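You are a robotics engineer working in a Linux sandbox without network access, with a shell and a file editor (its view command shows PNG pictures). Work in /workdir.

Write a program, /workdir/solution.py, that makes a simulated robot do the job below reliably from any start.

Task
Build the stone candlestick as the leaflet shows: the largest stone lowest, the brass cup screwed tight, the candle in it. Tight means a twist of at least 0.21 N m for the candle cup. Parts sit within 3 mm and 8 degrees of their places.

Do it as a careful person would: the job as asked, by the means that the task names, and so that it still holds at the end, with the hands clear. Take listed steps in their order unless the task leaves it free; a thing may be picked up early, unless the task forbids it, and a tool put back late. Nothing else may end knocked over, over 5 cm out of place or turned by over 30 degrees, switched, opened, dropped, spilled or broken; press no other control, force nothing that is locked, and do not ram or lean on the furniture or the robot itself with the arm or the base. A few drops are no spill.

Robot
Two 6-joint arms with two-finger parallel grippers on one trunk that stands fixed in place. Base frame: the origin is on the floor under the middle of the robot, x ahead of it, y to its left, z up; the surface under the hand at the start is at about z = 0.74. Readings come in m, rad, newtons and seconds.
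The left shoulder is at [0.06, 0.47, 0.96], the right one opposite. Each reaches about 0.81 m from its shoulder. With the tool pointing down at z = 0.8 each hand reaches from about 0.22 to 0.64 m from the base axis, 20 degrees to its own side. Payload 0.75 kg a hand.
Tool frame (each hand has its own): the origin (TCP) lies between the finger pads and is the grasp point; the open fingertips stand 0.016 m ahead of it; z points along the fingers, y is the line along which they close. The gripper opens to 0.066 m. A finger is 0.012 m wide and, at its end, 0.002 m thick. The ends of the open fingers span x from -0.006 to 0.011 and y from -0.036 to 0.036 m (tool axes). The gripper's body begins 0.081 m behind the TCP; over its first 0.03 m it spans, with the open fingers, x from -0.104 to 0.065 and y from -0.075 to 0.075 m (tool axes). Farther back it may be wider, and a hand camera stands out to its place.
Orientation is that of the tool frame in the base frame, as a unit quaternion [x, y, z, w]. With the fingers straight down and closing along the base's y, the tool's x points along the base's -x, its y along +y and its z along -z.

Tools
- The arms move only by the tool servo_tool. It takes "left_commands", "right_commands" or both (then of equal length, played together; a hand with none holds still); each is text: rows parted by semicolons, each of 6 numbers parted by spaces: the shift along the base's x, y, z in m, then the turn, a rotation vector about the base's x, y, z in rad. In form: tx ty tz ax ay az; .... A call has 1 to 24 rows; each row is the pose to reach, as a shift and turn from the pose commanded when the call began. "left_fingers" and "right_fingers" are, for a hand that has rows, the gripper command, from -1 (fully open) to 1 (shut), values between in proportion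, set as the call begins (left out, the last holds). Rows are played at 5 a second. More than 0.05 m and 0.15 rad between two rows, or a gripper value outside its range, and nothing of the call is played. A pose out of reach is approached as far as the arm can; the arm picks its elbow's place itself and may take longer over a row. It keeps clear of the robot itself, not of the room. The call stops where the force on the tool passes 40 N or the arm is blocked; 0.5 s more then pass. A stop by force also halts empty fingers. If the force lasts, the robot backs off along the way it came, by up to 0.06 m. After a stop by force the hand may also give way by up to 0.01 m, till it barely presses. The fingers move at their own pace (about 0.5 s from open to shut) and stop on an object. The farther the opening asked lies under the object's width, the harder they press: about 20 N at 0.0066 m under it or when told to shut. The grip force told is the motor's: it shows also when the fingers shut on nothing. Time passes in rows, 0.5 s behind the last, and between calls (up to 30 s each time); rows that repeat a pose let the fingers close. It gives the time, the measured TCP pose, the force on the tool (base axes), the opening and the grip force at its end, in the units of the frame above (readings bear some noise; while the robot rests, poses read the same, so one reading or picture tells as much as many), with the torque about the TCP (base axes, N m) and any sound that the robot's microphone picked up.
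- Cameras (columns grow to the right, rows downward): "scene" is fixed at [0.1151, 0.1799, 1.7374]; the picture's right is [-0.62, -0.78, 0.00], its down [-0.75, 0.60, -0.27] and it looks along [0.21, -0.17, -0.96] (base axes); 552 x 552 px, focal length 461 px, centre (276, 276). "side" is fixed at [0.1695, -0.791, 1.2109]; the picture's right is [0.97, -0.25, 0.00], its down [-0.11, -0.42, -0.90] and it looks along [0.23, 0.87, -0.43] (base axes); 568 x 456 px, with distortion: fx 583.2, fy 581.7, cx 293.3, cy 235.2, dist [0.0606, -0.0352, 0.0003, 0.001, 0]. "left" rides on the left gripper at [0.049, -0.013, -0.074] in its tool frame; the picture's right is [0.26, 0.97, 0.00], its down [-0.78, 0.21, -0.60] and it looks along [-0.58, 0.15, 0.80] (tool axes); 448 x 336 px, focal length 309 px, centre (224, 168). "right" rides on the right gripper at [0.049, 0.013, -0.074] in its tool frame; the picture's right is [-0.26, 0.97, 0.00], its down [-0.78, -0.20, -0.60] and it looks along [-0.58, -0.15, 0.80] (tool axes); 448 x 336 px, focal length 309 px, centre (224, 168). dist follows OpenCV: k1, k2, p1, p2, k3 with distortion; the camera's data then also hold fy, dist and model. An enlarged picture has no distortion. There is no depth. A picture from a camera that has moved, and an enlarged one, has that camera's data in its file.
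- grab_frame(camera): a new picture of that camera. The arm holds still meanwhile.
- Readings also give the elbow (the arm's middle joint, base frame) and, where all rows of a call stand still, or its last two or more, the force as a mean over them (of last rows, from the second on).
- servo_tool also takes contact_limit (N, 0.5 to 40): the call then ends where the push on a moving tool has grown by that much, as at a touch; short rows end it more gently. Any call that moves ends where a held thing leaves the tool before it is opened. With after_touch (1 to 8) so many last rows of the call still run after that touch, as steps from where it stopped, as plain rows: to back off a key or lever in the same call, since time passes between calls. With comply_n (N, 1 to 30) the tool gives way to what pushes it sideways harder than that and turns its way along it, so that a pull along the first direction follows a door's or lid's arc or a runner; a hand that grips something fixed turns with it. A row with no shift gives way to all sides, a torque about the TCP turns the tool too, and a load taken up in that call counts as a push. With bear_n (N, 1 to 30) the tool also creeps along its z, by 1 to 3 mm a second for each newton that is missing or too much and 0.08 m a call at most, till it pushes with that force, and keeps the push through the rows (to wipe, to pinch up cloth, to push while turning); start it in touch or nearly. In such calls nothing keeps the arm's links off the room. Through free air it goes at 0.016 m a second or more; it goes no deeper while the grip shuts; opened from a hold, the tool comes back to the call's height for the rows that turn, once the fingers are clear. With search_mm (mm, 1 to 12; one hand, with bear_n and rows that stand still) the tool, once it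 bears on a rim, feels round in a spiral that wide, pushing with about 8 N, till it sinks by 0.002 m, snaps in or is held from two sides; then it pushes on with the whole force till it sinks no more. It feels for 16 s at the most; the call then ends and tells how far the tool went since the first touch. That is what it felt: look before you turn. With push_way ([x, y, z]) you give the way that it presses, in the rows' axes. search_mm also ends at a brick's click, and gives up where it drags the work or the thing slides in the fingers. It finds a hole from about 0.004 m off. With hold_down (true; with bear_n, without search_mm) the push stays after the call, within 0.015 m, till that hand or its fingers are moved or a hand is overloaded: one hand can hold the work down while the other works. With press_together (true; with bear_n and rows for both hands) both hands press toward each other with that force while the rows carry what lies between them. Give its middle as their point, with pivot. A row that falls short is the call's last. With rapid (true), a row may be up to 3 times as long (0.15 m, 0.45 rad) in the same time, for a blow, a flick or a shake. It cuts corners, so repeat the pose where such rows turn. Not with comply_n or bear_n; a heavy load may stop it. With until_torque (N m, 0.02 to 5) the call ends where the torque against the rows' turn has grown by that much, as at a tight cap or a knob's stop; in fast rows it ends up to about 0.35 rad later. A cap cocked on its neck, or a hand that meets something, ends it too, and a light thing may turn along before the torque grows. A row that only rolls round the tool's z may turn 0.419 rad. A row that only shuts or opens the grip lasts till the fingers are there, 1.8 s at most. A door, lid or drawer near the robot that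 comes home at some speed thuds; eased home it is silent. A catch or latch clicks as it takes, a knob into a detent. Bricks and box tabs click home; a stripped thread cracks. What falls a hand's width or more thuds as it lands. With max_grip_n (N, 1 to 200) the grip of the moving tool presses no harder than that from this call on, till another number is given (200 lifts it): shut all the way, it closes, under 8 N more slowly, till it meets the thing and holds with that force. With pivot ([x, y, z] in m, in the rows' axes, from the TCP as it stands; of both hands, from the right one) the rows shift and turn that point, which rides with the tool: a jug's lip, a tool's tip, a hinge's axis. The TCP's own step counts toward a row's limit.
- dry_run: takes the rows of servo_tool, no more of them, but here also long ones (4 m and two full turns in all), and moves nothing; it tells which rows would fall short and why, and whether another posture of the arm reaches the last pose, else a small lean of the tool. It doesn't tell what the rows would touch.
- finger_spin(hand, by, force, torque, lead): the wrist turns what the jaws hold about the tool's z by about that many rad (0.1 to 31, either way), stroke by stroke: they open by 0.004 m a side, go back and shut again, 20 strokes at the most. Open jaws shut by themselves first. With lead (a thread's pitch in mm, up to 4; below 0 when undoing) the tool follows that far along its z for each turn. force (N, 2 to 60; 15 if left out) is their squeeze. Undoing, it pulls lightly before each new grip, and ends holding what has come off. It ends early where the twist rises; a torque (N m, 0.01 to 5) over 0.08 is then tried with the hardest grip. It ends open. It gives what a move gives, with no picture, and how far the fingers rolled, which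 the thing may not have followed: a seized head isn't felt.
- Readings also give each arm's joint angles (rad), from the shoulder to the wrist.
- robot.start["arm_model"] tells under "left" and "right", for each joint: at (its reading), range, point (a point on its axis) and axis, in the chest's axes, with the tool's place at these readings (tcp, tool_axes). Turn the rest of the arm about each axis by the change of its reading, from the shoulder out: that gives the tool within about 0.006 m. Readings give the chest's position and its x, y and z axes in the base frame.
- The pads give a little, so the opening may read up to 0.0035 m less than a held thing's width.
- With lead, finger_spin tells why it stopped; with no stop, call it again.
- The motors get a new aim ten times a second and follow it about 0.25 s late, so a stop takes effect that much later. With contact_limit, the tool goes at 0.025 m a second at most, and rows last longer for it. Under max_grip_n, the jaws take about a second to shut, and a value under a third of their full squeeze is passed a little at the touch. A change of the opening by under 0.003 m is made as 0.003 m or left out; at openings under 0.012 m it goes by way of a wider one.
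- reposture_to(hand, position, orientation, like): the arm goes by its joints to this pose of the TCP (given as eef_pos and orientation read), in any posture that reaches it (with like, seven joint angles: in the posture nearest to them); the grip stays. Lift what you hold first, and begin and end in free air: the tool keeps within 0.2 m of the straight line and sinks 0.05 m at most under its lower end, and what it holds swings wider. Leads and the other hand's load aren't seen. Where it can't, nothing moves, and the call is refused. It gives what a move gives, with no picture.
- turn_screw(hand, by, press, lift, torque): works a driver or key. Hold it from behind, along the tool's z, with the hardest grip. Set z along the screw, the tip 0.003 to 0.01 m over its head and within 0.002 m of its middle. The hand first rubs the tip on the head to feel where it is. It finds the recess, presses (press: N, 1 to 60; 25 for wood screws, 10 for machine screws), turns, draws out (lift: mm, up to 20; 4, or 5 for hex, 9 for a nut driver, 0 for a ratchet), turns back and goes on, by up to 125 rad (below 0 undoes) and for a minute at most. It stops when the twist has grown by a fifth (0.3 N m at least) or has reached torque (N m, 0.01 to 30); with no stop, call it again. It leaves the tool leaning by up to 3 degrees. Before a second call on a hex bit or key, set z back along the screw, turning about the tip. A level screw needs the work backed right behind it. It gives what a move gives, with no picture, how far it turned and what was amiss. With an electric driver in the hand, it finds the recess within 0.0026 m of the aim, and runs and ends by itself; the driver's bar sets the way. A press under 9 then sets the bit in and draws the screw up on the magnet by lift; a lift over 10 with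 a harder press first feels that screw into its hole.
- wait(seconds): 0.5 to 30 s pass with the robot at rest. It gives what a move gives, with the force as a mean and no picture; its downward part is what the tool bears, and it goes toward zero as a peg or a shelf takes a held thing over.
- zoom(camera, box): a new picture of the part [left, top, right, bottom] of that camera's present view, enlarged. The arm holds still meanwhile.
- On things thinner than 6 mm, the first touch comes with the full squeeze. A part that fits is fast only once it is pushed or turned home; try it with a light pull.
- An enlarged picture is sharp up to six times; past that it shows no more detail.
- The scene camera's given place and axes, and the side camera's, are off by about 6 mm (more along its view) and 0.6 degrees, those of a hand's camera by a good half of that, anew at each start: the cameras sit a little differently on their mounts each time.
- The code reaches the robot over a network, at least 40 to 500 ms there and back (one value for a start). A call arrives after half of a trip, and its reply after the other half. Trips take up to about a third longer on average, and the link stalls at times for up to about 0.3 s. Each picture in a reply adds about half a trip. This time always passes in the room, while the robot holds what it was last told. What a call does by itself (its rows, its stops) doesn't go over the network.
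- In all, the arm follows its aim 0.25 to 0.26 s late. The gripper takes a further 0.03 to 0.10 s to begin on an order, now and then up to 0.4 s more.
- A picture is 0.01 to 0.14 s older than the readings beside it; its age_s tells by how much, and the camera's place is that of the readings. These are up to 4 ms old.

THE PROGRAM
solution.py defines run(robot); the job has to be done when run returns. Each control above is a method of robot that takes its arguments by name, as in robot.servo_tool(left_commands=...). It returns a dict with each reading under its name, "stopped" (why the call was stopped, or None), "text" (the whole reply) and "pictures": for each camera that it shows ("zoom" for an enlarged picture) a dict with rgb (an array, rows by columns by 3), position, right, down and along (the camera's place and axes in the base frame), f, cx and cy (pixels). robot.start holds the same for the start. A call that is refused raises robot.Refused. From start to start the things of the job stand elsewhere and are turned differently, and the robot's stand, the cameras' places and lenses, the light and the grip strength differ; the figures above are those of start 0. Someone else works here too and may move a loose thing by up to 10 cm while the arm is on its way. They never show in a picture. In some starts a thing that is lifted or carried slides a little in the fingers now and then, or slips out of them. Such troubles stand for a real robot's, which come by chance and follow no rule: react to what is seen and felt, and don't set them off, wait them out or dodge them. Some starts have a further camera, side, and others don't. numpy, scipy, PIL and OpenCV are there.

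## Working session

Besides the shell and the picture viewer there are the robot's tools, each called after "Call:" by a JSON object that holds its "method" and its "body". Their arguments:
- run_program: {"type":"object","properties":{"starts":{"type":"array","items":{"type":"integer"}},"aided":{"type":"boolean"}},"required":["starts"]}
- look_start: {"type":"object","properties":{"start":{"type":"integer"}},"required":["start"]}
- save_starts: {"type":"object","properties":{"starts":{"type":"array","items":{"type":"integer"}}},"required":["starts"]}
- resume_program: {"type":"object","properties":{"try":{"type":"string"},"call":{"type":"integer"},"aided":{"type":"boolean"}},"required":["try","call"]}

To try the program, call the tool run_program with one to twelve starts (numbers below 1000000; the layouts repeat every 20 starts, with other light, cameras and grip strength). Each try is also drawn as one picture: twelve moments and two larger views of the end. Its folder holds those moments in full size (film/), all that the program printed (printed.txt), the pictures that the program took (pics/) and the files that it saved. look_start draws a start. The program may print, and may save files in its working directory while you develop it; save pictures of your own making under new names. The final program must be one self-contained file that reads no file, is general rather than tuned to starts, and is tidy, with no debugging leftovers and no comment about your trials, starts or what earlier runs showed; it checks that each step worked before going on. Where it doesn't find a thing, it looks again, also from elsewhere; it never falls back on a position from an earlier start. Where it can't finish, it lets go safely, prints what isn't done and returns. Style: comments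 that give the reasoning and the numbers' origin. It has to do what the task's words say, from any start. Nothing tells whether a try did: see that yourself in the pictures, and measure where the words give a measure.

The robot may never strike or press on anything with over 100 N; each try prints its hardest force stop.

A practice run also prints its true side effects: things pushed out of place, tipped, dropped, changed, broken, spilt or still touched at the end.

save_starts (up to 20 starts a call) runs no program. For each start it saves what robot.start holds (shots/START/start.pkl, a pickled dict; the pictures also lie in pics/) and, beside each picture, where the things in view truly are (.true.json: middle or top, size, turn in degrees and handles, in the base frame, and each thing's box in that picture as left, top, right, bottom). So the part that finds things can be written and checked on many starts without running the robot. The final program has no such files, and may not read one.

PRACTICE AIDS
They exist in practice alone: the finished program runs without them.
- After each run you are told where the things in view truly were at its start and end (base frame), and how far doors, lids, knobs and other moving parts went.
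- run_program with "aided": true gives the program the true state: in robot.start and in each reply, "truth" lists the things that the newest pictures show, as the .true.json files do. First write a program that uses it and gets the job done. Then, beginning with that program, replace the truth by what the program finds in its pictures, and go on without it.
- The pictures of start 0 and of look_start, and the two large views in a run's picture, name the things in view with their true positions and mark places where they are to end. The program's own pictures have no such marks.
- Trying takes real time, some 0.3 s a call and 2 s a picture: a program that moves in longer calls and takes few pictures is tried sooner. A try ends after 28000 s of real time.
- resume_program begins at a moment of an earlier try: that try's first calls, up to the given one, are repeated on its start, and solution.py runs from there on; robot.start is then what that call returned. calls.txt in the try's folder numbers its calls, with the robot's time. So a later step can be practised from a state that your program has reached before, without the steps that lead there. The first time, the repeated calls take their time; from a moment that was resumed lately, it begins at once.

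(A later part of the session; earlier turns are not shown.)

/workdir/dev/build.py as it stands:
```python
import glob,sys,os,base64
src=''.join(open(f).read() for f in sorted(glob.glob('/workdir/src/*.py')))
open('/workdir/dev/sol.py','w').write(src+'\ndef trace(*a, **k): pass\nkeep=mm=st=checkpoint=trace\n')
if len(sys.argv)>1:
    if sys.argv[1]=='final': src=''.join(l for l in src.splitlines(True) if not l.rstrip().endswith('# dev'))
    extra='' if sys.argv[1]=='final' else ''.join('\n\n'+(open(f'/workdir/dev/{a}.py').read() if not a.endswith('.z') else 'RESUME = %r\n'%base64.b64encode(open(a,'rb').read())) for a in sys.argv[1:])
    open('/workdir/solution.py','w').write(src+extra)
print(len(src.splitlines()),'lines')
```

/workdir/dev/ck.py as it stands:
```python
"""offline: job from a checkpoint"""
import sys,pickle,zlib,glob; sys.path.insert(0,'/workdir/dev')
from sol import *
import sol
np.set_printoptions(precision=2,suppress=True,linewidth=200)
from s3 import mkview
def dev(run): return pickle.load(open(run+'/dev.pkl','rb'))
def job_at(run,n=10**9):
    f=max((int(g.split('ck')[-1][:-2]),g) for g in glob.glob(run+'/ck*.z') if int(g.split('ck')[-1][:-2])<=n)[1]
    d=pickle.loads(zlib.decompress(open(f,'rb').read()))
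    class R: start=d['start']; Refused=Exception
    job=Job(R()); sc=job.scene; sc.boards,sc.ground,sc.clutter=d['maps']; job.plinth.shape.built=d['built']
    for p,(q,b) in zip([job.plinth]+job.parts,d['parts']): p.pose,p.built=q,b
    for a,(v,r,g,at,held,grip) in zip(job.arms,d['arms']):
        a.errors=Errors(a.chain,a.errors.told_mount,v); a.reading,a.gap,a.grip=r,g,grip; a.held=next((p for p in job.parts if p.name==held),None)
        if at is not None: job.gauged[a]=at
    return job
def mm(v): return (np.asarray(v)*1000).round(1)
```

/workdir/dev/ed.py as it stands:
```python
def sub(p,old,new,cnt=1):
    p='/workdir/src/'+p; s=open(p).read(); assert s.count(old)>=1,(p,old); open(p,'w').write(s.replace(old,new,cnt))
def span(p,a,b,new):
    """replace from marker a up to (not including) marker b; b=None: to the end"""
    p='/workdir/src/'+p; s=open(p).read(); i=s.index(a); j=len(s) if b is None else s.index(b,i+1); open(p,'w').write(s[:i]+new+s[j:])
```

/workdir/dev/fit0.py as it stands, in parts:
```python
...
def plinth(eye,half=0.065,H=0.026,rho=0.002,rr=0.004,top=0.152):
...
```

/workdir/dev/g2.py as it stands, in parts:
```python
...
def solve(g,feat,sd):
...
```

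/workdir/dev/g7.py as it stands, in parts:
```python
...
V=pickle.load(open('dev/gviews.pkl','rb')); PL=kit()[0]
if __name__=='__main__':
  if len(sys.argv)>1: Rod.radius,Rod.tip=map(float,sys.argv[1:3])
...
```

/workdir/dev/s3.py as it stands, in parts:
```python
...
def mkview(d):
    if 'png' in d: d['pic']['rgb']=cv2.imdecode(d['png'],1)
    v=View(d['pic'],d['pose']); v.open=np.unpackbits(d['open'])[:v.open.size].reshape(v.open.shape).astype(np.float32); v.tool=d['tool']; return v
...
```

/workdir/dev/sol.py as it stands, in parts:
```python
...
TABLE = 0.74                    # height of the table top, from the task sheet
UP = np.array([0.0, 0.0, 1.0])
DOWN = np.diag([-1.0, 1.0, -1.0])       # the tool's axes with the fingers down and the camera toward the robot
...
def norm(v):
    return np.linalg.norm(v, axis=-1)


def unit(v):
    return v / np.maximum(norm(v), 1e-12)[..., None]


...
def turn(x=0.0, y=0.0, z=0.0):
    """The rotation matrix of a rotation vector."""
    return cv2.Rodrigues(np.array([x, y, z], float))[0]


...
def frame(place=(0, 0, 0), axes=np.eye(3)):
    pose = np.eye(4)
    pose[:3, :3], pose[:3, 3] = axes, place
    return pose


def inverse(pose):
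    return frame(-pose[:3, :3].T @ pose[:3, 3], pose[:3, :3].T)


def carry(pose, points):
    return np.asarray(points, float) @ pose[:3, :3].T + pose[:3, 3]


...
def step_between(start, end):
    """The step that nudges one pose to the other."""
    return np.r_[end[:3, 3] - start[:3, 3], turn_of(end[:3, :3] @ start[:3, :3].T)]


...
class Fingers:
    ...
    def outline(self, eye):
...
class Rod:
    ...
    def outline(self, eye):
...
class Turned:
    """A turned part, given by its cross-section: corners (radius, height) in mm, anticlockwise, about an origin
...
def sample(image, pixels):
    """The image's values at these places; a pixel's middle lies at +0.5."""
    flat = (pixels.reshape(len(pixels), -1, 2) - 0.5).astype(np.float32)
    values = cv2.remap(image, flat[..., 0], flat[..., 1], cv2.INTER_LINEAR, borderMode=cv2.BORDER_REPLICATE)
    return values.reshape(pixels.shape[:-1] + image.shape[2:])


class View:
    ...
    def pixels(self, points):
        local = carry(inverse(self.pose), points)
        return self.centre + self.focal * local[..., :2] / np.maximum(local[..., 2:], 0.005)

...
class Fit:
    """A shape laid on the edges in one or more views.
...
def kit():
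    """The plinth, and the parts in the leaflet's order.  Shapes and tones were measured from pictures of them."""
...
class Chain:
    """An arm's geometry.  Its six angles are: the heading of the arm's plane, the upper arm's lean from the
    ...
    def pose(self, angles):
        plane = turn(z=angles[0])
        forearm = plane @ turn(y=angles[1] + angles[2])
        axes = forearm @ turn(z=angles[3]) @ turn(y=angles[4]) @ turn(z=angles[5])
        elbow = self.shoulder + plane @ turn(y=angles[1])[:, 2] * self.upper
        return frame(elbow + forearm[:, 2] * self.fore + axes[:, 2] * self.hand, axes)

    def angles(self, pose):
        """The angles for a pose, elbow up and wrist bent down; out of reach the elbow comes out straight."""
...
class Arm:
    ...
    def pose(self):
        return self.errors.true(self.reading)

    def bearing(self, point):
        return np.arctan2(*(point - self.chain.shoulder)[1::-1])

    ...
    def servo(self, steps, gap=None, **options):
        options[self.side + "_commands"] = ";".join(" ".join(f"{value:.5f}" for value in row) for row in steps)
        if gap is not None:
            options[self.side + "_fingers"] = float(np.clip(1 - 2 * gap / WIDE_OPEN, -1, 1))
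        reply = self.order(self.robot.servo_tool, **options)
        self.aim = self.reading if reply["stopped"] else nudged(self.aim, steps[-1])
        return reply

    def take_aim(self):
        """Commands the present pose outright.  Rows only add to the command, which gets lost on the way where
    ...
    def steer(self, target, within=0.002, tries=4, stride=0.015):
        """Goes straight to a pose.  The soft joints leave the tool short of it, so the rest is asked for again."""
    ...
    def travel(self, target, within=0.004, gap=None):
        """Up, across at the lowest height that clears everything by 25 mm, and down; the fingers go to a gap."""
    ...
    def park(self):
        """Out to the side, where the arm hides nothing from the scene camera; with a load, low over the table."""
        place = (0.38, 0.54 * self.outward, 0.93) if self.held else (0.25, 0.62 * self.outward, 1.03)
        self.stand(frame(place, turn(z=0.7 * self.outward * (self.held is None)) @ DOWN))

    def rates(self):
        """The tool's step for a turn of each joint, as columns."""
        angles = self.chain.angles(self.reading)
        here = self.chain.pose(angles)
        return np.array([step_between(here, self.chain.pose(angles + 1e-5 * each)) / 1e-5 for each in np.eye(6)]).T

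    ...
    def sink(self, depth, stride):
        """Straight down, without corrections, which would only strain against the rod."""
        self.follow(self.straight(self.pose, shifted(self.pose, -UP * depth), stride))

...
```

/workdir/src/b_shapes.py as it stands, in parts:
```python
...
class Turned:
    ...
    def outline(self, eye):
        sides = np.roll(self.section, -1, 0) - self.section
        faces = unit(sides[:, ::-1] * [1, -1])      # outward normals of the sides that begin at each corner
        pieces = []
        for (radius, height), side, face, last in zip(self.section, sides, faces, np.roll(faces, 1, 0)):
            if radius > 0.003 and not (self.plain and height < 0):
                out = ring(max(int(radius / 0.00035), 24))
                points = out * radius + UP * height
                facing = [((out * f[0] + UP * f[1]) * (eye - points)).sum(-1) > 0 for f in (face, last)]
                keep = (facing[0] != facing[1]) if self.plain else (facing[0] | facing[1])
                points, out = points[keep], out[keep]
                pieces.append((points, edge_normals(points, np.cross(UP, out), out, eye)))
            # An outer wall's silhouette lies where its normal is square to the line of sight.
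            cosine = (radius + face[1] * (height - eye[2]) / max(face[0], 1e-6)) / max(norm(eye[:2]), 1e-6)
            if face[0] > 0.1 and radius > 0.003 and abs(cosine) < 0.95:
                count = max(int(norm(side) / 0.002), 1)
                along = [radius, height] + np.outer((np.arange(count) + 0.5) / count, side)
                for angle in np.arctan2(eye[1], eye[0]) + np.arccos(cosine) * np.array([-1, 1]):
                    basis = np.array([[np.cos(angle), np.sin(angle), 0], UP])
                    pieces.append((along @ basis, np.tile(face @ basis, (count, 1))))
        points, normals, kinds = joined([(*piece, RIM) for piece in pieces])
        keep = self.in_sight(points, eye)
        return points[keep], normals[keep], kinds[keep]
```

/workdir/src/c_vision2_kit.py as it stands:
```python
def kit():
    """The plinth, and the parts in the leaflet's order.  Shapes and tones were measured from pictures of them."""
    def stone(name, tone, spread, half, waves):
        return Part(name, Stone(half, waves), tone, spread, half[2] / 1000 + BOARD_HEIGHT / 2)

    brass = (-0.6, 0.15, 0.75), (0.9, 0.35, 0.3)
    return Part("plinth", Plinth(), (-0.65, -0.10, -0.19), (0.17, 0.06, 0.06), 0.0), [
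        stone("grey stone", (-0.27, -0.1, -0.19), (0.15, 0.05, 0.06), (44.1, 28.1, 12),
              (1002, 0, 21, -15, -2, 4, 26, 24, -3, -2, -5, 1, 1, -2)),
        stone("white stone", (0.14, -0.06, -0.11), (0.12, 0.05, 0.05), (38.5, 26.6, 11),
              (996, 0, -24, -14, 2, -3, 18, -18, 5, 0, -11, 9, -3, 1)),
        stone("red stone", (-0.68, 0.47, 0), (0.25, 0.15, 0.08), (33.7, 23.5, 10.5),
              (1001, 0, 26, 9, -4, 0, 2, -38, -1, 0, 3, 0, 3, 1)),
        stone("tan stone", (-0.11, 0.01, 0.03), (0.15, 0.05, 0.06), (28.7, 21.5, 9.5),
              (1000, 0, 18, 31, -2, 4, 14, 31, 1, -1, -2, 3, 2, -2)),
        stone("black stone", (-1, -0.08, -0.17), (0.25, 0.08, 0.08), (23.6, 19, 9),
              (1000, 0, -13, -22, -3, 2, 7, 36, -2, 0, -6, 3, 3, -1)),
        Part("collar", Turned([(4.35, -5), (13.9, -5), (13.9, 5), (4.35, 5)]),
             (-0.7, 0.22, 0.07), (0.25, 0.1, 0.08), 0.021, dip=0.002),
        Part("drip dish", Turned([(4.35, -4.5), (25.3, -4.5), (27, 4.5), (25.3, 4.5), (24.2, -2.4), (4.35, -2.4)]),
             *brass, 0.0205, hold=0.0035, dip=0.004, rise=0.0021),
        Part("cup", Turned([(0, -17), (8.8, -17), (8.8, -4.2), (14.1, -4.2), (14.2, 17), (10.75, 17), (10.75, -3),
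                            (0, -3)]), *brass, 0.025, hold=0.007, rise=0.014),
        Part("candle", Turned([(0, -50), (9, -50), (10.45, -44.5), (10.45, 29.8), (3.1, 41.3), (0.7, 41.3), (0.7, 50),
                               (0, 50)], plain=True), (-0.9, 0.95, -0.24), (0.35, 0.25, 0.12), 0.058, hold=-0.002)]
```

View /tmp/a.png

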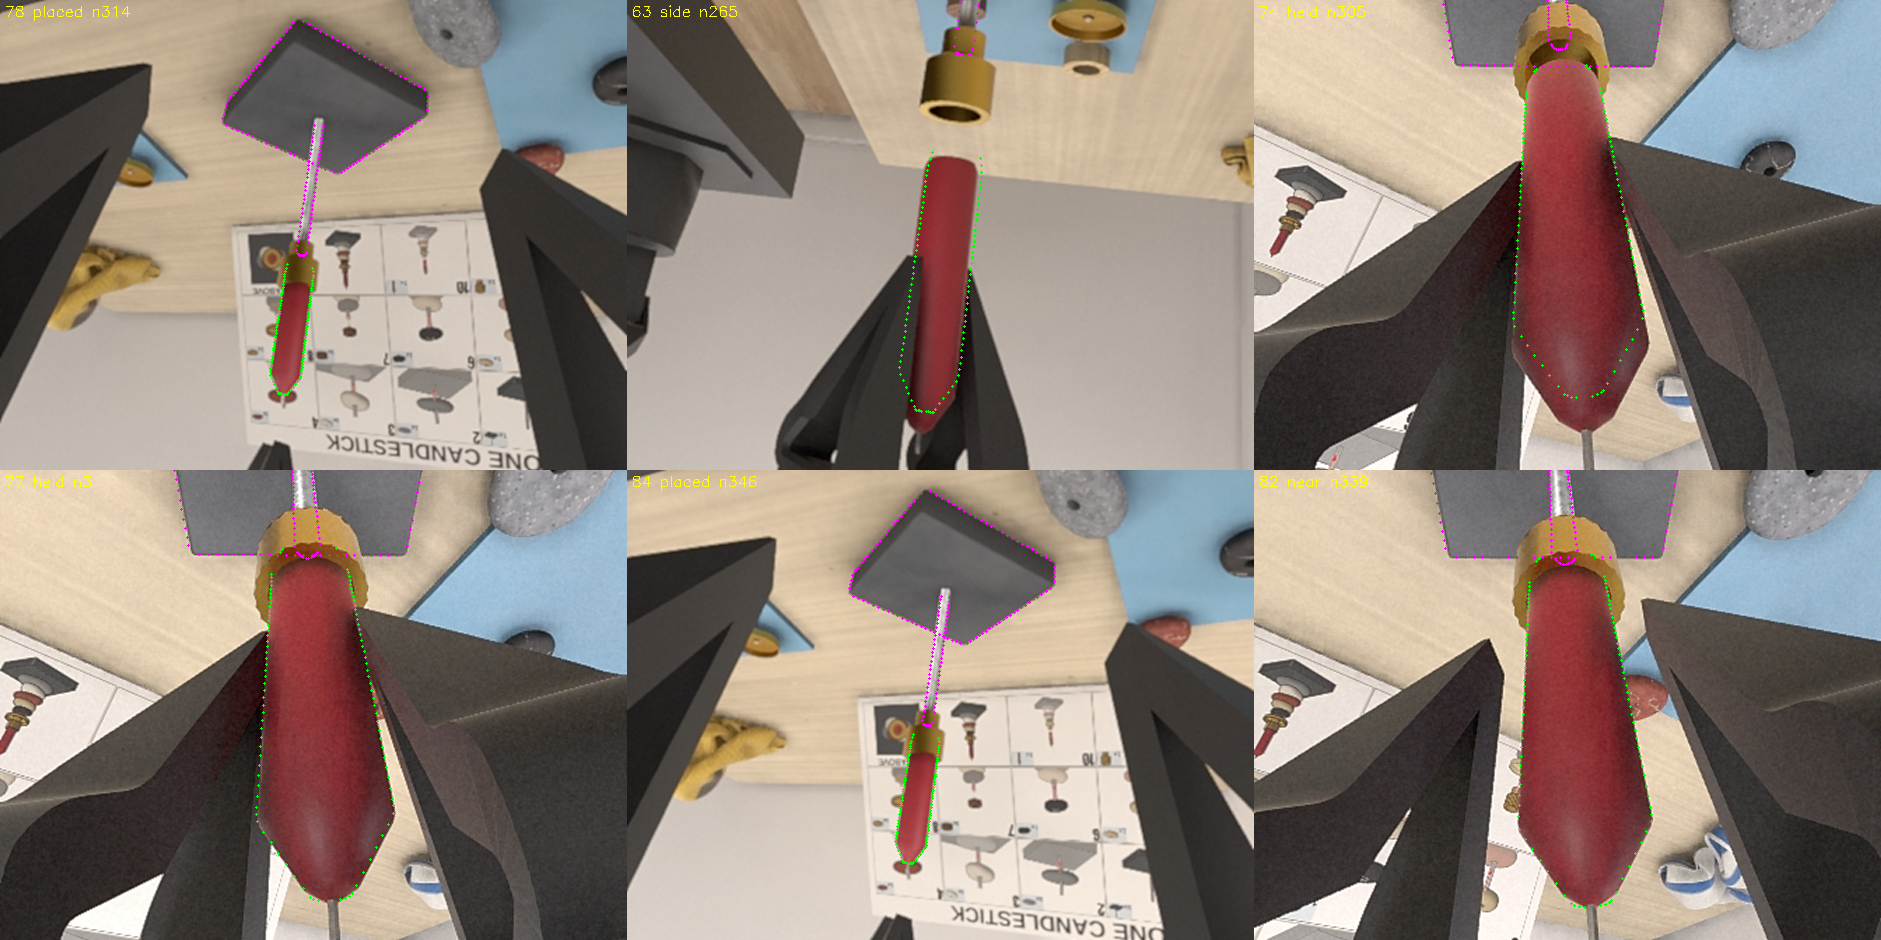

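```bash
cd /workdir; cat > dev/r1.py <<'E'
"""rectify views onto the plane through a part's axis"""
from ck import *
import cv2
K={p.name:p for p in kit()[1]}
def rect(d,pose,half=(0.03,0.065),s=8000):
    v=mkview(d); ax=pose[:3,2]; ac=unit(np.cross(ax,v.eye-pose[:3,3]))
    u,w=np.meshgrid(np.arange(-half[0],half[0],1/s),np.arange(half[1],-half[1],-1/s))
    P=pose[:3,3]+u[...,None]*ac+w[...,None]*ax
    im=np.ascontiguousarray(sample(v.rgb.astype(np.float32),v.pixels(P)).astype(np.uint8))
    for z in range(-60,61,10): cv2.line(im,(0,int((half[1]-z/1000)*s)),(14,int((half[1]-z/1000)*s)),(0,0,255),1); cv2.putText(im,str(z),(16,int((half[1]-z/1000)*s)+4),0,.4,(0,0,255))
    sh=K[d['part']].shape; p,_,_=sh.outline(carry(inverse(pose),v.eye)); p=carry(pose,p); n=np.cross(ac,ax); r=p-v.eye; q=v.eye+r*(((pose[:3,3]-v.eye)@n)/(r@n))[:,None]-pose[:3,3]
    for a,b in zip(q@ac,q@ax): cv2.circle(im,(int((a+half[0])*s),int((half[1]-b)*s)),1,(0,255,0),-1)
    return im
if __name__=='__main__':
    ims=[]
    for run,idx in (('runs/021_start8',[78,63,68]),):
        D=dev(run)
        for i in idx:
            d=D[i]; t=np.array(d['truth']['centre'])-[*d['tplinth']['centre'][:2],0]+[*d['plinth'][:2,3],0]
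            ims.append(rect(d,frame(t)))
    D=dev('runs/021_start9'); i=[k for k,d in enumerate(D) if d['tag']=='placed' and d['part']=='candle'][0]; d=D[i]; print(d['truth'],mm(d['fit'][:3,3]))
    ims.append(rect(d,frame(np.array(d['truth']['centre'])-[*d['tplinth']['centre'][:2],0]+[*d['plinth'][:2,3],0])))
    cv2.imwrite('/tmp/a.png',np.hstack(ims)[...,::-1])
E
python3 dev/r1.py; grep -n "== candle" -A45 runs/021_start9/trace.txt | cut -c1-170 | tail -32
```

```text
{'name': 'candle', 'centre': [0.368, -0.02, 0.95], 'size': [0.021, 0.021, 0.1], 'yaw': 110.0, 'tilt': 0, 'foot_top_z': [0.9, 1.0]} [354.6 -22.8 951.9]
121-356   tip 0.79 -0.3
122-356       truth [0. 1. 979.] tilt 1
123-357   in hand 0.84 [-0. 0. -0.4] mm [-0.1 0.7 0. ] deg gap 19.5
124-357   sight [0.87 0.92] error [0.5 1.9 4. ] [-1.8 0.6 -3.9] mm [-0. -0.6 0. ] deg foot [1. 0.7 12.8] lean 0.9
125-361    land [-1.1 -0.4 -0.6] [-0.1 0.5 5.4] [1. 0.4 7. ] [-0.2 -0. -0.7]
126-362   in hand 0.78 [-1.3 -0. -2.4] mm [-0.1 2.3 0. ] deg gap 19.5
127-362   over [-0.5 -0.3 6.4]
128-364   in hand 0.72 [-0. -0.3 -1. ] mm [0.8 -3.5 -0.1] deg gap 19.5
129-364   started [2.3 1.5 -4.9] hand 961.5
130-366   in hand 0.73 [2.6 0.4 -3.9] mm [-0.5 -2.4 0. ] deg gap 19.5
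131-366   lower 6.4 of 6.4
132-368   in hand 0.8 [1.4 0.8 -0.3] mm [1.2 -1.9 0. ] deg gap 19.5
133-368   lower 6.5 of 6.5
134-370   in hand 0.75 [-0.2 -0. 0.1] mm [-0.1 1.7 0. ] deg gap 19.5
135-370   lower 5.9 of 5.9
136-373   watch 0.97 [0.6 -0.1 0. ] mm [0. 0. 0.] deg
137-373   on rod candle 0.88 0.88 [-0. -0.3 3.8] mm [0.1 -0.1 0. ] deg
138-373       truth [0. 0. 950.] tilt 0
139-377   near 0.89 [0.4 -1.1 -0.5] mm [-0.5 0.8 0. ] deg pad [13.4 -0.4 72.6]
140-379    land [-1.9 2.9 -17. ] [0.4 0.3 0. ]
141-382   near 0.81 [0.6 0.5 0.1] mm [0.7 -0.9 -0. ] deg pad [-2.9 0.5 -0.2]
142-384    land [0.6 3. -2. ] [0.2 -0.4 0.3]
143-387   near 0.8 [0.3 0.2 0.1] mm [0.1 -0.1 -0. ] deg pad [-2.5 0.7 0.7]
144-387   waist in tool [0.5 0.7 4.7]
145-390   in hand 0.74 [2.7 0. -5.1] mm [0.1 -7.1 -0. ] deg gap 19.5
146-390   lower 7.9 of 7.9
147-392   in hand 0.64 [2.3 0.7 2.5] mm [-1. -1.1 0. ] deg gap 19.5
148-392   lower 5.4 of 5.4
149-394   in hand 0.69 [-0.8 -0.1 0.4] mm [0.7 3.2 -0.1] deg gap 19.5
150-394   lower 4.4 of 4.4
151-397   watch 0.97 [0.5 -0.1 0.2] mm [0.1 0. 0. ] deg
152-397   on rod candle 0.87 0.87 [0. -0.2 3.8] mm [0.1 -0.1 0. ] deg
```

View /tmp/a.png

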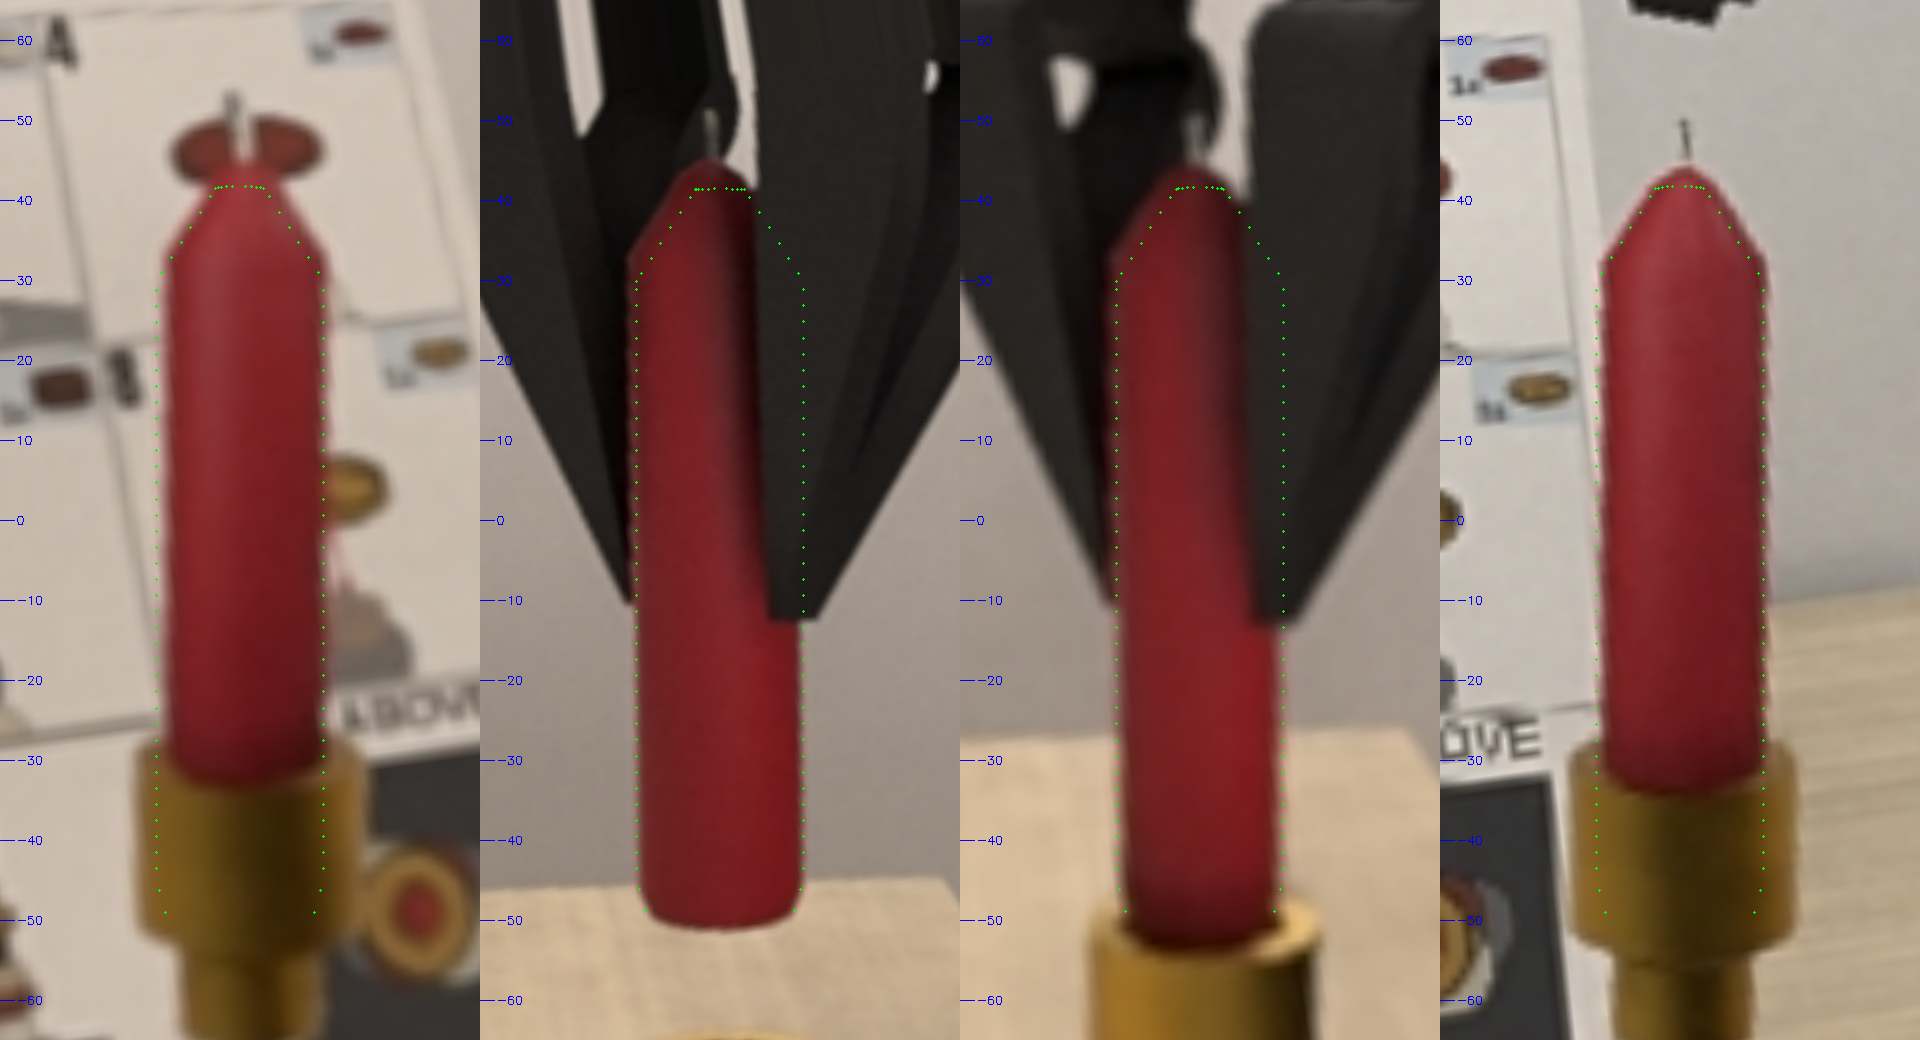

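```bash
cd /workdir; cat > dev/r2.py <<'E'
from ck import *
from scipy.optimize import minimize
V=[]
for run in ('runs/021_start8','runs/021_start9'):
    D=dev(run); n={}
    for d in D:
        if d.get('part')=='candle' and d['tag'] in('placed','side','held','near'):
            n[d['tag']]=n.get(d['tag'],0)+1
            if n[d['tag']]<=(3 if d['tag']!='side' else 4): V.append((d,mkview(d)))
def shape(x): return Turned([(0,-50),(x[5],-50),(x[0],x[6]),(x[0],x[1]),(x[2],x[3]),(0.7,x[4]),(0.7,50),(0,50)],plain=True)
def resid(x,show=False):
    sh=shape(x); out=[]
    for d,v in V:
        g=d['fit'].copy(); far=d['tag'] in('placed','side')
        g[2,3]=d['truth']['centre'][2]
        f=Fit(sh,g,[v],[.003,.003,.0004 if far else .002,.03,.03,.1],.004)
        out.append(f.match)
        if show: print(d['tag'],round(f.match,2),mm(f.pose[2,3]-g[2,3]))
    return -np.mean(out)
for x in ([10.45,29.8,3.1,41.3,41.3,9,-44.5],[10.45,32,3.6,42.5,44,9,-44.5],[10.45,32,3.1,44,44,9,-44.5],[10.45,32,3.1,43,44.5,9,-44.5]): print(x,resid(x))
r=minimize(resid,[10.45,32,3.6,42.5,44,9,-44.5],method='Nelder-Mead',options=dict(maxfev=120,initial_simplex=np.vstack([np.zeros(7),np.diag([.15,.7,.5,.7,.7,.4,1.5])])+[10.45,32,3.6,42.5,44,9,-44.5]))
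print(r.x,r.fun); resid(r.x,True)
E
time python3 dev/r2.py
```

```text
[10.45, 29.8, 3.1, 41.3, 41.3, 9, -44.5] -0.8671660797828054
[10.45, 32, 3.6, 42.5, 44, 9, -44.5] -0.9050548750528882
[10.45, 32, 3.1, 44, 44, 9, -44.5] -0.874585060289406
[10.45, 32, 3.1, 43, 44.5, 9, -44.5] -0.8927450045774012
[ 10.36  32.02   3.83  42.2   44.39   9.35 -45.39] -0.9384822989572541
near 0.82 -1.5
near 0.88 -1.1
held 0.97 -2.0
held 0.98 -0.2
side 0.98 -0.0
side 0.96 0.0
held 0.99 0.1
side 0.95 0.1
side 1.0 0.3
placed 0.88 -0.3
near 0.91 -0.1
placed 0.91 -0.3
placed 0.89 -0.4
near 0.94 -2.0
near 0.91 -1.2
held 0.97 -0.9
held 0.99 -0.3
side 1.0 0.3
side 0.99 -0.0
held 0.98 0.4
placed 0.92 -0.3
near 0.91 -0.6
placed 0.89 -0.3
placed 0.89 -0.3
real	0m58.031s
user	0m57.:00s
sys	0m0.122s
```

```bash
cd /workdir; python3 - <<'E'
import sys; sys.path.insert(0,'dev')
from ed import *
sub('src/c_vision2_kit.py','''[(0, -50), (9, -50), (10.45, -44.5), (10.45, 29.8), (3.1, 41.3), (0.7, 41.3), (0.7, 50),
                               (0, 50)]''','''[(0, -50), (9.35, -50), (10.4, -45.4), (10.4, 32), (3.8, 42.2), (0.7, 44.4), (0.7, 50),
                               (0, 50)]''')
sub('src/b_shapes.py','''                count = max(int(norm(side) / 0.002), 1)
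''','''                count = np.clip(int(norm(side) / 0.002), 1, 12)     # a long shaft must not outweigh its ends
''')
E
cat > dev/x9.py <<'E'
def main(job):
    job.plinth.pose = frame((0.6, 0.5, TABLE)); arm = job.right; out = []
    job.left.park()
    def loop(kind):
        J = arm.rates(); up = np.linalg.solve(J, np.r_[UP * 0.04, 0, 0, 0])
        if kind == 'old':
            u, a = np.r_[UP * 0.04, 0, 0, 0], J @ [0.012, 0, 0, 0.03, 0, 0.03]
            return [u * s + a * max(2 * s - 1, 0) for s in (1/3, 2/3, 1, 0.9, 0.7, 0.5, 0.3, 0.15, 0.05, 0)]
        d = up.copy(); d[[0, 3, 5]] = 0.012, 0.03, 0.03
        d[1] = min(d[1], -0.07); d[2] = np.sign(d[2]) * np.clip(abs(d[2]), 0.04, 0.06); d[4] = -d[1] - d[2]
        if abs(d[4]) < 0.03: d[4] = 0.03
        shares = dict(joint=(1/4, 2/4, 3/4, 1, 0.9, 0.7, 0.5, 0.3, 0.15, 0.05, 0), slow=(1/4, 2/4, 3/4, 1, 0.85, 0.7, 0.55, 0.42, 0.3, 0.2, 0.14, 0.09, 0.05, 0.02, 0), fast=(1/3, 2/3, 1, 1, 0.65, 0.3, 0.1, 0))[kind]
        q = arm.chain.angles(arm.reading)
        return [step_between(arm.chain.pose(q), arm.chain.pose(q + d * s)) for s in shares]
    for name, place, pitch in (('cup', (0.38, -0.04, 0.935), 0.0), ('candle', (0.38, -0.04, 0.985), 0.15), ('stone', (0.38, -0.04, 0.93), 0.5), ('near', (0.36, -0.25, 0.93), 0.0)):
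        target = frame(place, turn(z=arm.bearing(np.array(place))) @ turn(y=-pitch) @ DOWN)
        arm.travel(target, 0.003); arm.take_aim()
        for kind in ('old', 'joint', 'slow', 'fast'):
            arm.steer(target, 0.003); P = []
            for i in range(7):
                rows = np.array(loop(kind)); rows[:, 2] += 0.0 if i < 4 else 0.012 * np.minimum(np.arange(1, len(rows) + 1) / 3, 1) * (i > 4)
                arm.servo(rows); a, b = arm.reading, arm.aim
                if i >= 4: arm.sink(0.012, 0.001)
                P.append((a, b, arm.reading, arm.aim))
            out.append((name, kind, P))
    pickle.dump((out, arm.chain.__dict__), open('x9.pkl', 'wb'))
E
python3 dev/build.py hook x9
```

```text
1853 linesTraceback (most recent call last):
  File "<stdin>", line 3, in <module>
  File "/workdir/dev/ed.py", line 2, in sub
    p='/workdir/src/'+p; s=open(p).read(); assert s.count(old)>=1,(p,old); open(p,'w').write(s.replace(old,new,cnt))
                           ~~~~^^^
FileNotFoundError: [Errno 2] No such file or directory: '/workdir/src/src/c_vision2_kit.py'
```

Call:
{"method": "run_program", "body": {"starts": [0,5,9,13]}}

```text
start 0: the program ran to its end; ended at 537 s after 217 calls; force stops 0; side effects: none; picture: runs/022_start0/film.png
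truly, at the start (base frame, m): slate plinth middle [0.498, -0.064, 0.816], turned -120.0 degrees; drilled stone middle [0.33, -0.087, 0.752], turned -84.0 degrees; drilled stone middle [0.465, 0.346, 0.759], turned -20.0 degrees; drilled stone middle [0.533, 0.113, 0.756], turned 60.0 degrees; drilled stone middle [0.334, 0.308, 0.757], turned 22.0 degrees; drilled stone middle [0.465, 0.223, 0.757], turned 12.0 degrees; wooden collar middle [0.352, -0.284, 0.761], turned 94.0 degrees; drip dish middle [0.437, -0.284, 0.76], turned 94.0 degrees; candle middle [0.447, -0.368, 0.798], turned 94.0 degrees; candle cup middle [0.374, -0.338, 0.765], turned 157.0 degrees; fittings board middle [0.4, -0.326, 0.752], turned -86.0 degrees; stone board middle [0.415, 0.226, 0.744], turned -92.0 degrees; leaflet middle [0.721, -0.006, 0.873], turned -86.0 degrees
truly, at the end (base frame, m): slate plinth middle [0.498, -0.064, 0.816], turned -120.0 degrees; drilled stone middle [0.33, -0.087, 0.752], turned -84.0 degrees; drilled stone middle [0.465, 0.346, 0.759], turned -20.0 degrees; drilled stone middle [0.533, 0.113, 0.756], turned 60.0 degrees; drilled stone middle [0.334, 0.308, 0.757], turned 22.0 degrees; drilled stone middle [0.465, 0.223, 0.757], turned 12.0 degrees; wooden collar middle [0.352, -0.284, 0.761], turned 94.0 degrees; drip dish middle [0.437, -0.284, 0.76], turned 94.0 degrees; candle middle [0.447, -0.368, 0.798], turned 94.0 degrees; candle cup middle [0.374, -0.338, 0.765], turned 157.0 degrees; fittings board middle [0.4, -0.326, 0.752], turned -86.0 degrees; leaflet middle [0.721, -0.006, 0.873], turned -86.0 degrees
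done 217 486

start 5: the program ran to its end; ended at 559 s after 223 calls; force stops 0; side effects: none; picture: runs/022_start5/film.png
truly, at the start (base frame, m): slate plinth middle [0.456, -0.006, 0.816], turned -53.0 degrees; drilled stone middle [0.489, 0.214, 0.752], turned -103.0 degrees; drilled stone middle [0.317, 0.441, 0.759], turned 57.0 degrees; drilled stone middle [0.337, 0.22, 0.758], turned 161.0 degrees; drilled stone middle [0.284, 0.001, 0.749], turned 102.0 degrees; drilled stone middle [0.384, 0.289, 0.757], turned -121.0 degrees; wooden collar middle [0.323, -0.167, 0.761], turned 84.0 degrees; drip dish middle [0.407, -0.181, 0.76], turned 84.0 degrees; candle middle [0.404, -0.266, 0.798], turned 84.0 degrees; candle cup middle [0.36, -0.237, 0.765], turned -25.0 degrees; fittings board middle [0.363, -0.217, 0.752], turned -96.0 degrees; stone board middle [0.345, 0.325, 0.744], turned -99.0 degrees; leaflet middle [0.719, 0.085, 0.873], turned -84.0 degrees
truly, at the end (base frame, m): slate plinth middle [0.456, -0.006, 0.816], turned -53.0 degrees; drilled stone middle [0.489, 0.214, 0.752], turned -103.0 degrees; drilled stone middle [0.317, 0.441, 0.759], turned 57.0 degrees; drilled stone middle [0.337, 0.22, 0.758], turned 161.0 degrees; drilled stone middle [0.284, 0.001, 0.749], turned 102.0 degrees; drilled stone middle [0.384, 0.289, 0.757], turned -121.0 degrees; wooden collar middle [0.323, -0.167, 0.761], turned 84.0 degrees; drip dish middle [0.407, -0.181, 0.76], turned 84.0 degrees; candle middle [0.404, -0.266, 0.798], turned 84.0 degrees; candle cup middle [0.36, -0.237, 0.765], turned -25.0 degrees; fittings board middle [0.363, -0.217, 0.752], turned -96.0 degrees; yellow t-shirt middle [0.651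, -0.484, 0.775], its own corners (two of the hem, then the upper outer ends) [[0.656, -0.404, 0.742], [0.674, -0.481, 0.742], [0.551, -0.502, 0.741], [0.723, -0.424, 0.743]], the middle of its top edge [0.598, -0.577, 0.742], 18% lying open; stone board middle [0.345, 0.325, 0.744], turned -99.0 degrees
done 223 494

start 9: the program ran to its end; ended at 544 s after 216 calls; force stops 0; side effects: none; picture: runs/022_start9/film.png
truly, at the start (base frame, m): slate plinth middle [0.498, 0.006, 0.816], turned 33.0 degrees; drilled stone middle [0.321, 0.068, 0.752], turned 133.0 degrees; drilled stone middle [0.468, 0.409, 0.759], turned -16.0 degrees; drilled stone middle [0.297, -0.049, 0.75], turned -116.0 degrees; drilled stone middle [0.432, 0.176, 0.752], turned -70.0 degrees; drilled stone middle [0.419, 0.332, 0.757], turned -120.0 degrees; wooden collar middle [0.373, -0.165, 0.761], turned 92.0 degrees; drip dish middle [0.459, -0.167, 0.76], turned 92.0 degrees; candle middle [0.467, -0.251, 0.798], turned 92.0 degrees; candle cup middle [0.377, -0.255, 0.765], turned 92.0 degrees; fittings board middle [0.42, -0.208, 0.752], turned -88.0 degrees; stone board middle [0.404, 0.333, 0.744], turned -99.0 degrees
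truly, at the end (base frame, m): slate plinth middle [0.498, 0.006, 0.816], turned 33.0 degrees; drilled stone middle [0.321, 0.068, 0.752], turned 133.0 degrees; drilled stone middle [0.468, 0.409, 0.759], turned -16.0 degrees; drilled stone middle [0.297, -0.049, 0.75], turned -116.0 degrees; drilled stone middle [0.432, 0.176, 0.752], turned -70.0 degrees; drilled stone middle [0.419, 0.332, 0.757], turned -120.0 degrees; wooden collar middle [0.373, -0.165, 0.761], turned 92.0 degrees; drip dish middle [0.459, -0.167, 0.76], turned 92.0 degrees; candle middle [0.467, -0.251, 0.798], turned 92.0 degrees; candle cup middle [0.377, -0.255, 0.765], turned 92.0 degrees; fittings board middle [0.42, -0.208, 0.752], turned -88.0 degrees; stone board middle [0.404, 0.333, 0.744], turned -99.0 degrees; yellow t-shirt middle [0.701, -0.484, 0.775], its own corners (two of the hem, then the upper outer ends) [[0.706, -0.404, 0.742], [0.724, -0.481, 0.742], [0.601, -0.502, 0.741], [0.773, -0.424, 0.743]], the middle of its top edge [0.648, -0.577, 0.742], 18% lying open
done 216 487

start 13: the program ran to its end; ended at 588 s after 220 calls; force stops 0; side effects: none; picture: runs/022_start13/film.png
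truly, at the start (base frame, m): slate plinth middle [0.513, -0.047, 0.816], turned 48.0 degrees; drilled stone middle [0.558, 0.249, 0.759], turned -3.0 degrees; drilled stone middle [0.449, 0.366, 0.759], turned -112.0 degrees; drilled stone middle [0.344, 0.258, 0.758], turned -160.0 degrees; drilled stone middle [0.362, 0.116, 0.753], turned -135.0 degrees; drilled stone middle [0.47, 0.274, 0.757], turned -77.0 degrees; wooden collar middle [0.401, -0.226, 0.761], turned 100.0 degrees; drip dish middle [0.486, -0.216, 0.76], turned 100.0 degrees; candle middle [0.506, -0.298, 0.798], turned 100.0 degrees; candle cup middle [0.417, -0.315, 0.765], turned 100.0 degrees; stone board middle [0.439, 0.258, 0.744], turned -92.0 degrees; fittings board middle [0.454, -0.262, 0.752], turned -80.0 degrees
truly, at the end (base frame, m): slate plinth middle [0.513, -0.047, 0.816], turned 48.0 degrees; drilled stone middle [0.558, 0.249, 0.759], turned -3.0 degrees; drilled stone middle [0.449, 0.366, 0.759], turned -112.0 degrees; drilled stone middle [0.344, 0.258, 0.758], turned -160.0 degrees; drilled stone middle [0.362, 0.116, 0.753], turned -135.0 degrees; drilled stone middle [0.47, 0.274, 0.757], turned -77.0 degrees; wooden collar middle [0.401, -0.226, 0.761], turned 100.0 degrees; drip dish middle [0.486, -0.216, 0.76], turned 100.0 degrees; candle middle [0.506, -0.298, 0.798], turned 100.0 degrees; candle cup middle [0.417, -0.315, 0.765], turned 100.0 degrees; fittings board middle [0.454, -0.262, 0.752], turned -80.0 degrees
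done 220 527
```

```bash
cd /workdir; cat dev/ed.py; python3 - <<'E'
import sys; sys.path.insert(0,'dev')
from ed import *
sub('c_vision2_kit.py','''[(0, -50), (9, -50), (10.45, -44.5), (10.45, 29.8), (3.1, 41.3), (0.7, 41.3), (0.7, 50),
                               (0, 50)]''','''[(0, -50), (9.35, -50), (10.4, -45.4), (10.4, 32), (3.8, 42.2), (0.7, 44.4), (0.7, 50),
                               (0, 50)]''')
sub('b_shapes.py','''                count = max(int(norm(side) / 0.002), 1)
''','''                count = np.clip(int(norm(side) / 0.002), 1, 12)     # a long shaft must not outweigh its ends
''')
E
cat > dev/a9.py <<'E'
from ck import *
R={}
for s in (0,5,9,13):
    out,cd=pickle.load(open(f'runs/022_start{s}/x9.pkl','rb')); c=Chain.__new__(Chain); c.__dict__.update(cd)
    for name,kind,P in out:
        pos=np.array([p[0][:3,3]-p[1][:3,3] for p in P]); lag=np.array([c.angles(p[0])-c.angles(p[1]) for p in P])
        sink=np.array([p[2][:3,3]-p[0][:3,3] for p in P[4:]]); lag2=np.array([c.angles(p[2])-c.angles(p[3]) for p in P[4:]])
        R.setdefault((name,kind),[]).append((pos,lag,sink,lag2))
for k,v in R.items():
    sd=np.sqrt(np.mean([p[1:].var(0,ddof=1) for p,_,_,_ in v],0)); sj=np.sqrt(np.mean([l[1:].var(0,ddof=1) for _,l,_,_ in v],0))
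    S=np.vstack([s for _,_,s,_ in v])
    print(k,'sd',mm(sd),'sdj',mm(sj),'lag',mm(np.mean([l[1:].mean(0) for _,l,_,_ in v],0)),'sink',mm(S.mean(0)),mm(S.std(0)))
E
python3 dev/a9.py
```

```text
def sub(p,old,new,cnt=1):
    p='/workdir/src/'+p; s=open(p).read(); assert s.count(old)>=1,(p,old); open(p,'w').write(s.replace(old,new,cnt))
def span(p,a,b,new):
    """replace from marker a up to (not including) marker b; b=None: to the end"""
    p='/workdir/src/'+p; s=open(p).read(); i=s.index(a); j=len(s) if b is None else s.index(b,i+1); open(p,'w').write(s[:i]+new+s[j:])
('cup', 'old') sd [0.3 0.5 2. ] sdj [0.9 2.3 5.  2.  4.1 2.5] lag [ 1.7 36.9 -2.6  2.9  5.1  1.6] sink [  0.2  -0.6 -10.3] [0.6 0.7 2.1]
('cup', 'joint') sd [0.6 0.6 0.6] sdj [1.1 3.4 6.3 1.8 4.  3.1] lag [1.6 3.8 1.7 3.6 2.2 3.3] sink [  0.4  -0.6 -13. ] [0.5 0.4 1. ]
('cup', 'slow') sd [0.4 0.5 0.6] sdj [1.  2.2 4.1 2.8 3.5 1.9] lag [ 1.6  6.5 -2.   3.6  5.9  2.9] sink [  0.6  -0.4 -12.7] [0.4 0.4 1.4]
('cup', 'fast') sd [0.6 0.5 0.7] sdj [1.1 2.9 5.6 2.1 4.7 2.6] lag [ 1.5  6.  -2.   4.8  5.1  3.5] sink [  0.7  -0.7 -13.3] [0.5 0.5 1.7]
('candle', 'old') sd [0.5 0.6 2.3] sdj [1.3 2.2 5.4 2.1 4.1 2.7] lag [ 1.3 25.3 -1.6  2.9  4.6  1.8] sink [  0.1  -0.7 -12.2] [0.5 0.5 1.4]
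('candle', 'joint') sd [0.4 0.6 1.3] sdj [1.3 2.7 5.7 2.8 4.4 2.9] lag [ 2.   5.5 -1.8  3.   5.6  3.4] sink [  0.5  -0.4 -14. ] [0.4 0.6 1.3]
('candle', 'slow') sd [0.5 0.4 0.6] sdj [0.9 3.1 5.6 1.7 4.5 2.4] lag [ 1.7  6.6 -3.3  2.1  6.5  2.8] sink [  0.1  -0.3 -12.8] [0.3 0.4 0.8]
('candle', 'fast') sd [0.4 0.6 0.6] sdj [1.2 2.9 5.4 2.  4.  2. ] lag [ 1.5  5.3 -2.7  4.3  6.4  2.9] sink [  0.6  -0.4 -14.1] [0.4 0.4 1.5]
('stone', 'old') sd [0.3 0.4 0.9] sdj [1.  0.9 2.5 2.9 2.5 3.9] lag [ 1.6  4.9 -1.6  2.7  6.4  1.2] sink [  0.4  -0.3 -11.2] [0.3 0.5 1.3]
('stone', 'joint') sd [0.6 0.4 0.5] sdj [1.4 1.5 2.8 3.2 3.6 4.3] lag [ 0.6  4.1 -2.   3.1  6.5  0.7] sink [  0.2  -0.3 -12.1] [0.4 0.5 0.8]
('stone', 'slow') sd [0.5 0.5 0.3] sdj [1.5 1.5 3.2 4.4 4.5 5.3] lag [ 1.6  3.9 -1.8  1.2  7.3  1.4] sink [  0.3  -0.4 -12.2] [0.3 0.6 0.8]
('stone', 'fast') sd [0.7 0.8 0.7] sdj [1.9 2.9 4.2 2.7 3.9 4.1] lag [ 1.6  3.9 -2.8  3.7  8.5  2.2] sink [  0.4  -0.4 -12.6] [0.7 0.9 0.7]
('near', 'old') sd [0.7 0.6 0.4] sdj [2.3 1.6 3.  1.7 3.4 2.9] lag [ 1.   1.2 -2.6  2.7  5.7  1.4] sink [  0.3  -0.2 -12. ] [0.7 0.5 0.5]
('near', 'joint') sd [0.4 0.6 0.5] sdj [1.5 2.4 3.4 2.2 3.3 2.8] lag [ 1.1  1.2 -1.9  4.6  5.5  1.8] sink [  0.4  -0.6 -11.9] [0.7 0.8 0.7]
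('near', 'slow') sd [0.3 0.5 0.4] sdj [1.  1.7 2.1 2.1 2.6 1.6] lag [ 0.4  2.  -2.2  2.7  5.5  1.1] sink [  0.1  -0.1 -11.8] [0.4 0.6 0.7]
('near', 'fast') sd [0.5 0.4 0.7] sdj [1.6 2.4 3.3 2.3 3.2 2.9] lag [ 1.2  1.5 -2.4  4.1  5.2  2.8] sink [  0.2  -0.5 -12.1] [0.5 0.6 0.9]
```

```bash
cd /workdir; python3 - <<'E'
import pickle
d=pickle.load(open('runs/021_start8/dev.pkl','rb'))
for i,x in enumerate(d):
    if x.get('part')=='cup' and x['tag']=='placed': print(i,x['n'],x['truth'],x['tplinth']['yaw'])
E
sed -n 222,232p runs/021_start8/calls.txt | cut -c1-420; ls runs/021_start8
```

```text
48 191 {'name': 'candle cup', 'centre': [0.391, -0.033, 0.905], 'size': [0.029, 0.029, 0.034], 'yaw': 131.0, 'tilt': 0, 'foot_top_z': [0.888, 0.922]} 40.0
49 198 {'name': 'candle cup', 'centre': [0.391, -0.033, 0.904], 'size': [0.029, 0.029, 0.034], 'yaw': -142.0, 'tilt': 0, 'foot_top_z': [0.887, 0.921]} 40.0
50 205 {'name': 'candle cup', 'centre': [0.39, -0.034, 0.903], 'size': [0.029, 0.029, 0.034], 'yaw': -55.0, 'tilt': 0, 'foot_top_z': [0.886, 0.92]} 40.0
51 212 {'name': 'candle cup', 'centre': [0.39, -0.035, 0.902], 'size': [0.029, 0.029, 0.034], 'yaw': 31.0, 'tilt': 0, 'foot_top_z': [0.885, 0.919]} 39.0
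52 219 {'name': 'candle cup', 'centre': [0.39, -0.035, 0.901], 'size': [0.029, 0.029, 0.034], 'yaw': 116.0, 'tilt': 0, 'foot_top_z': [0.884, 0.918]} 39.0
53 225 {'name': 'candle cup', 'centre': [0.39, -0.035, 0.901], 'size': [0.029, 0.029, 0.034], 'yaw': 46.0, 'tilt': 0, 'foot_top_z': [0.884, 0.918]} 39.0
54 230 {'name': 'candle cup', 'centre': [0.39, -0.035, 0.901], 'size': [0.029, 0.029, 0.034], 'yaw': 48.0, 'tilt': 0, 'foot_top_z': [0.884, 0.918]} 37.0
55 233 {'name': 'candle cup', 'centre': [0.39, -0.035, 0.901], 'size': [0.029, 0.029, 0.034], 'yaw': 48.0, 'tilt': 0, 'foot_top_z': [0.884, 0.918]} 37.0
222 407.3 s servo_tool
223 408.9 s servo_tool
224 412.1 s servo_tool
225 412.2 s zoom
226 414.1 s servo_tool
227 415.5 s servo_tool
228 417.2 s servo_tool
229 418.4 s servo_tool
230 418.5 s zoom
231 420.5 s servo_tool
232 422.6 s servo_tool
calls.txt
ck104.z
ck187.z
ck233.z
dev.pkl
film
film.png
pics
printed.txt
solution.py
trace.txt
```

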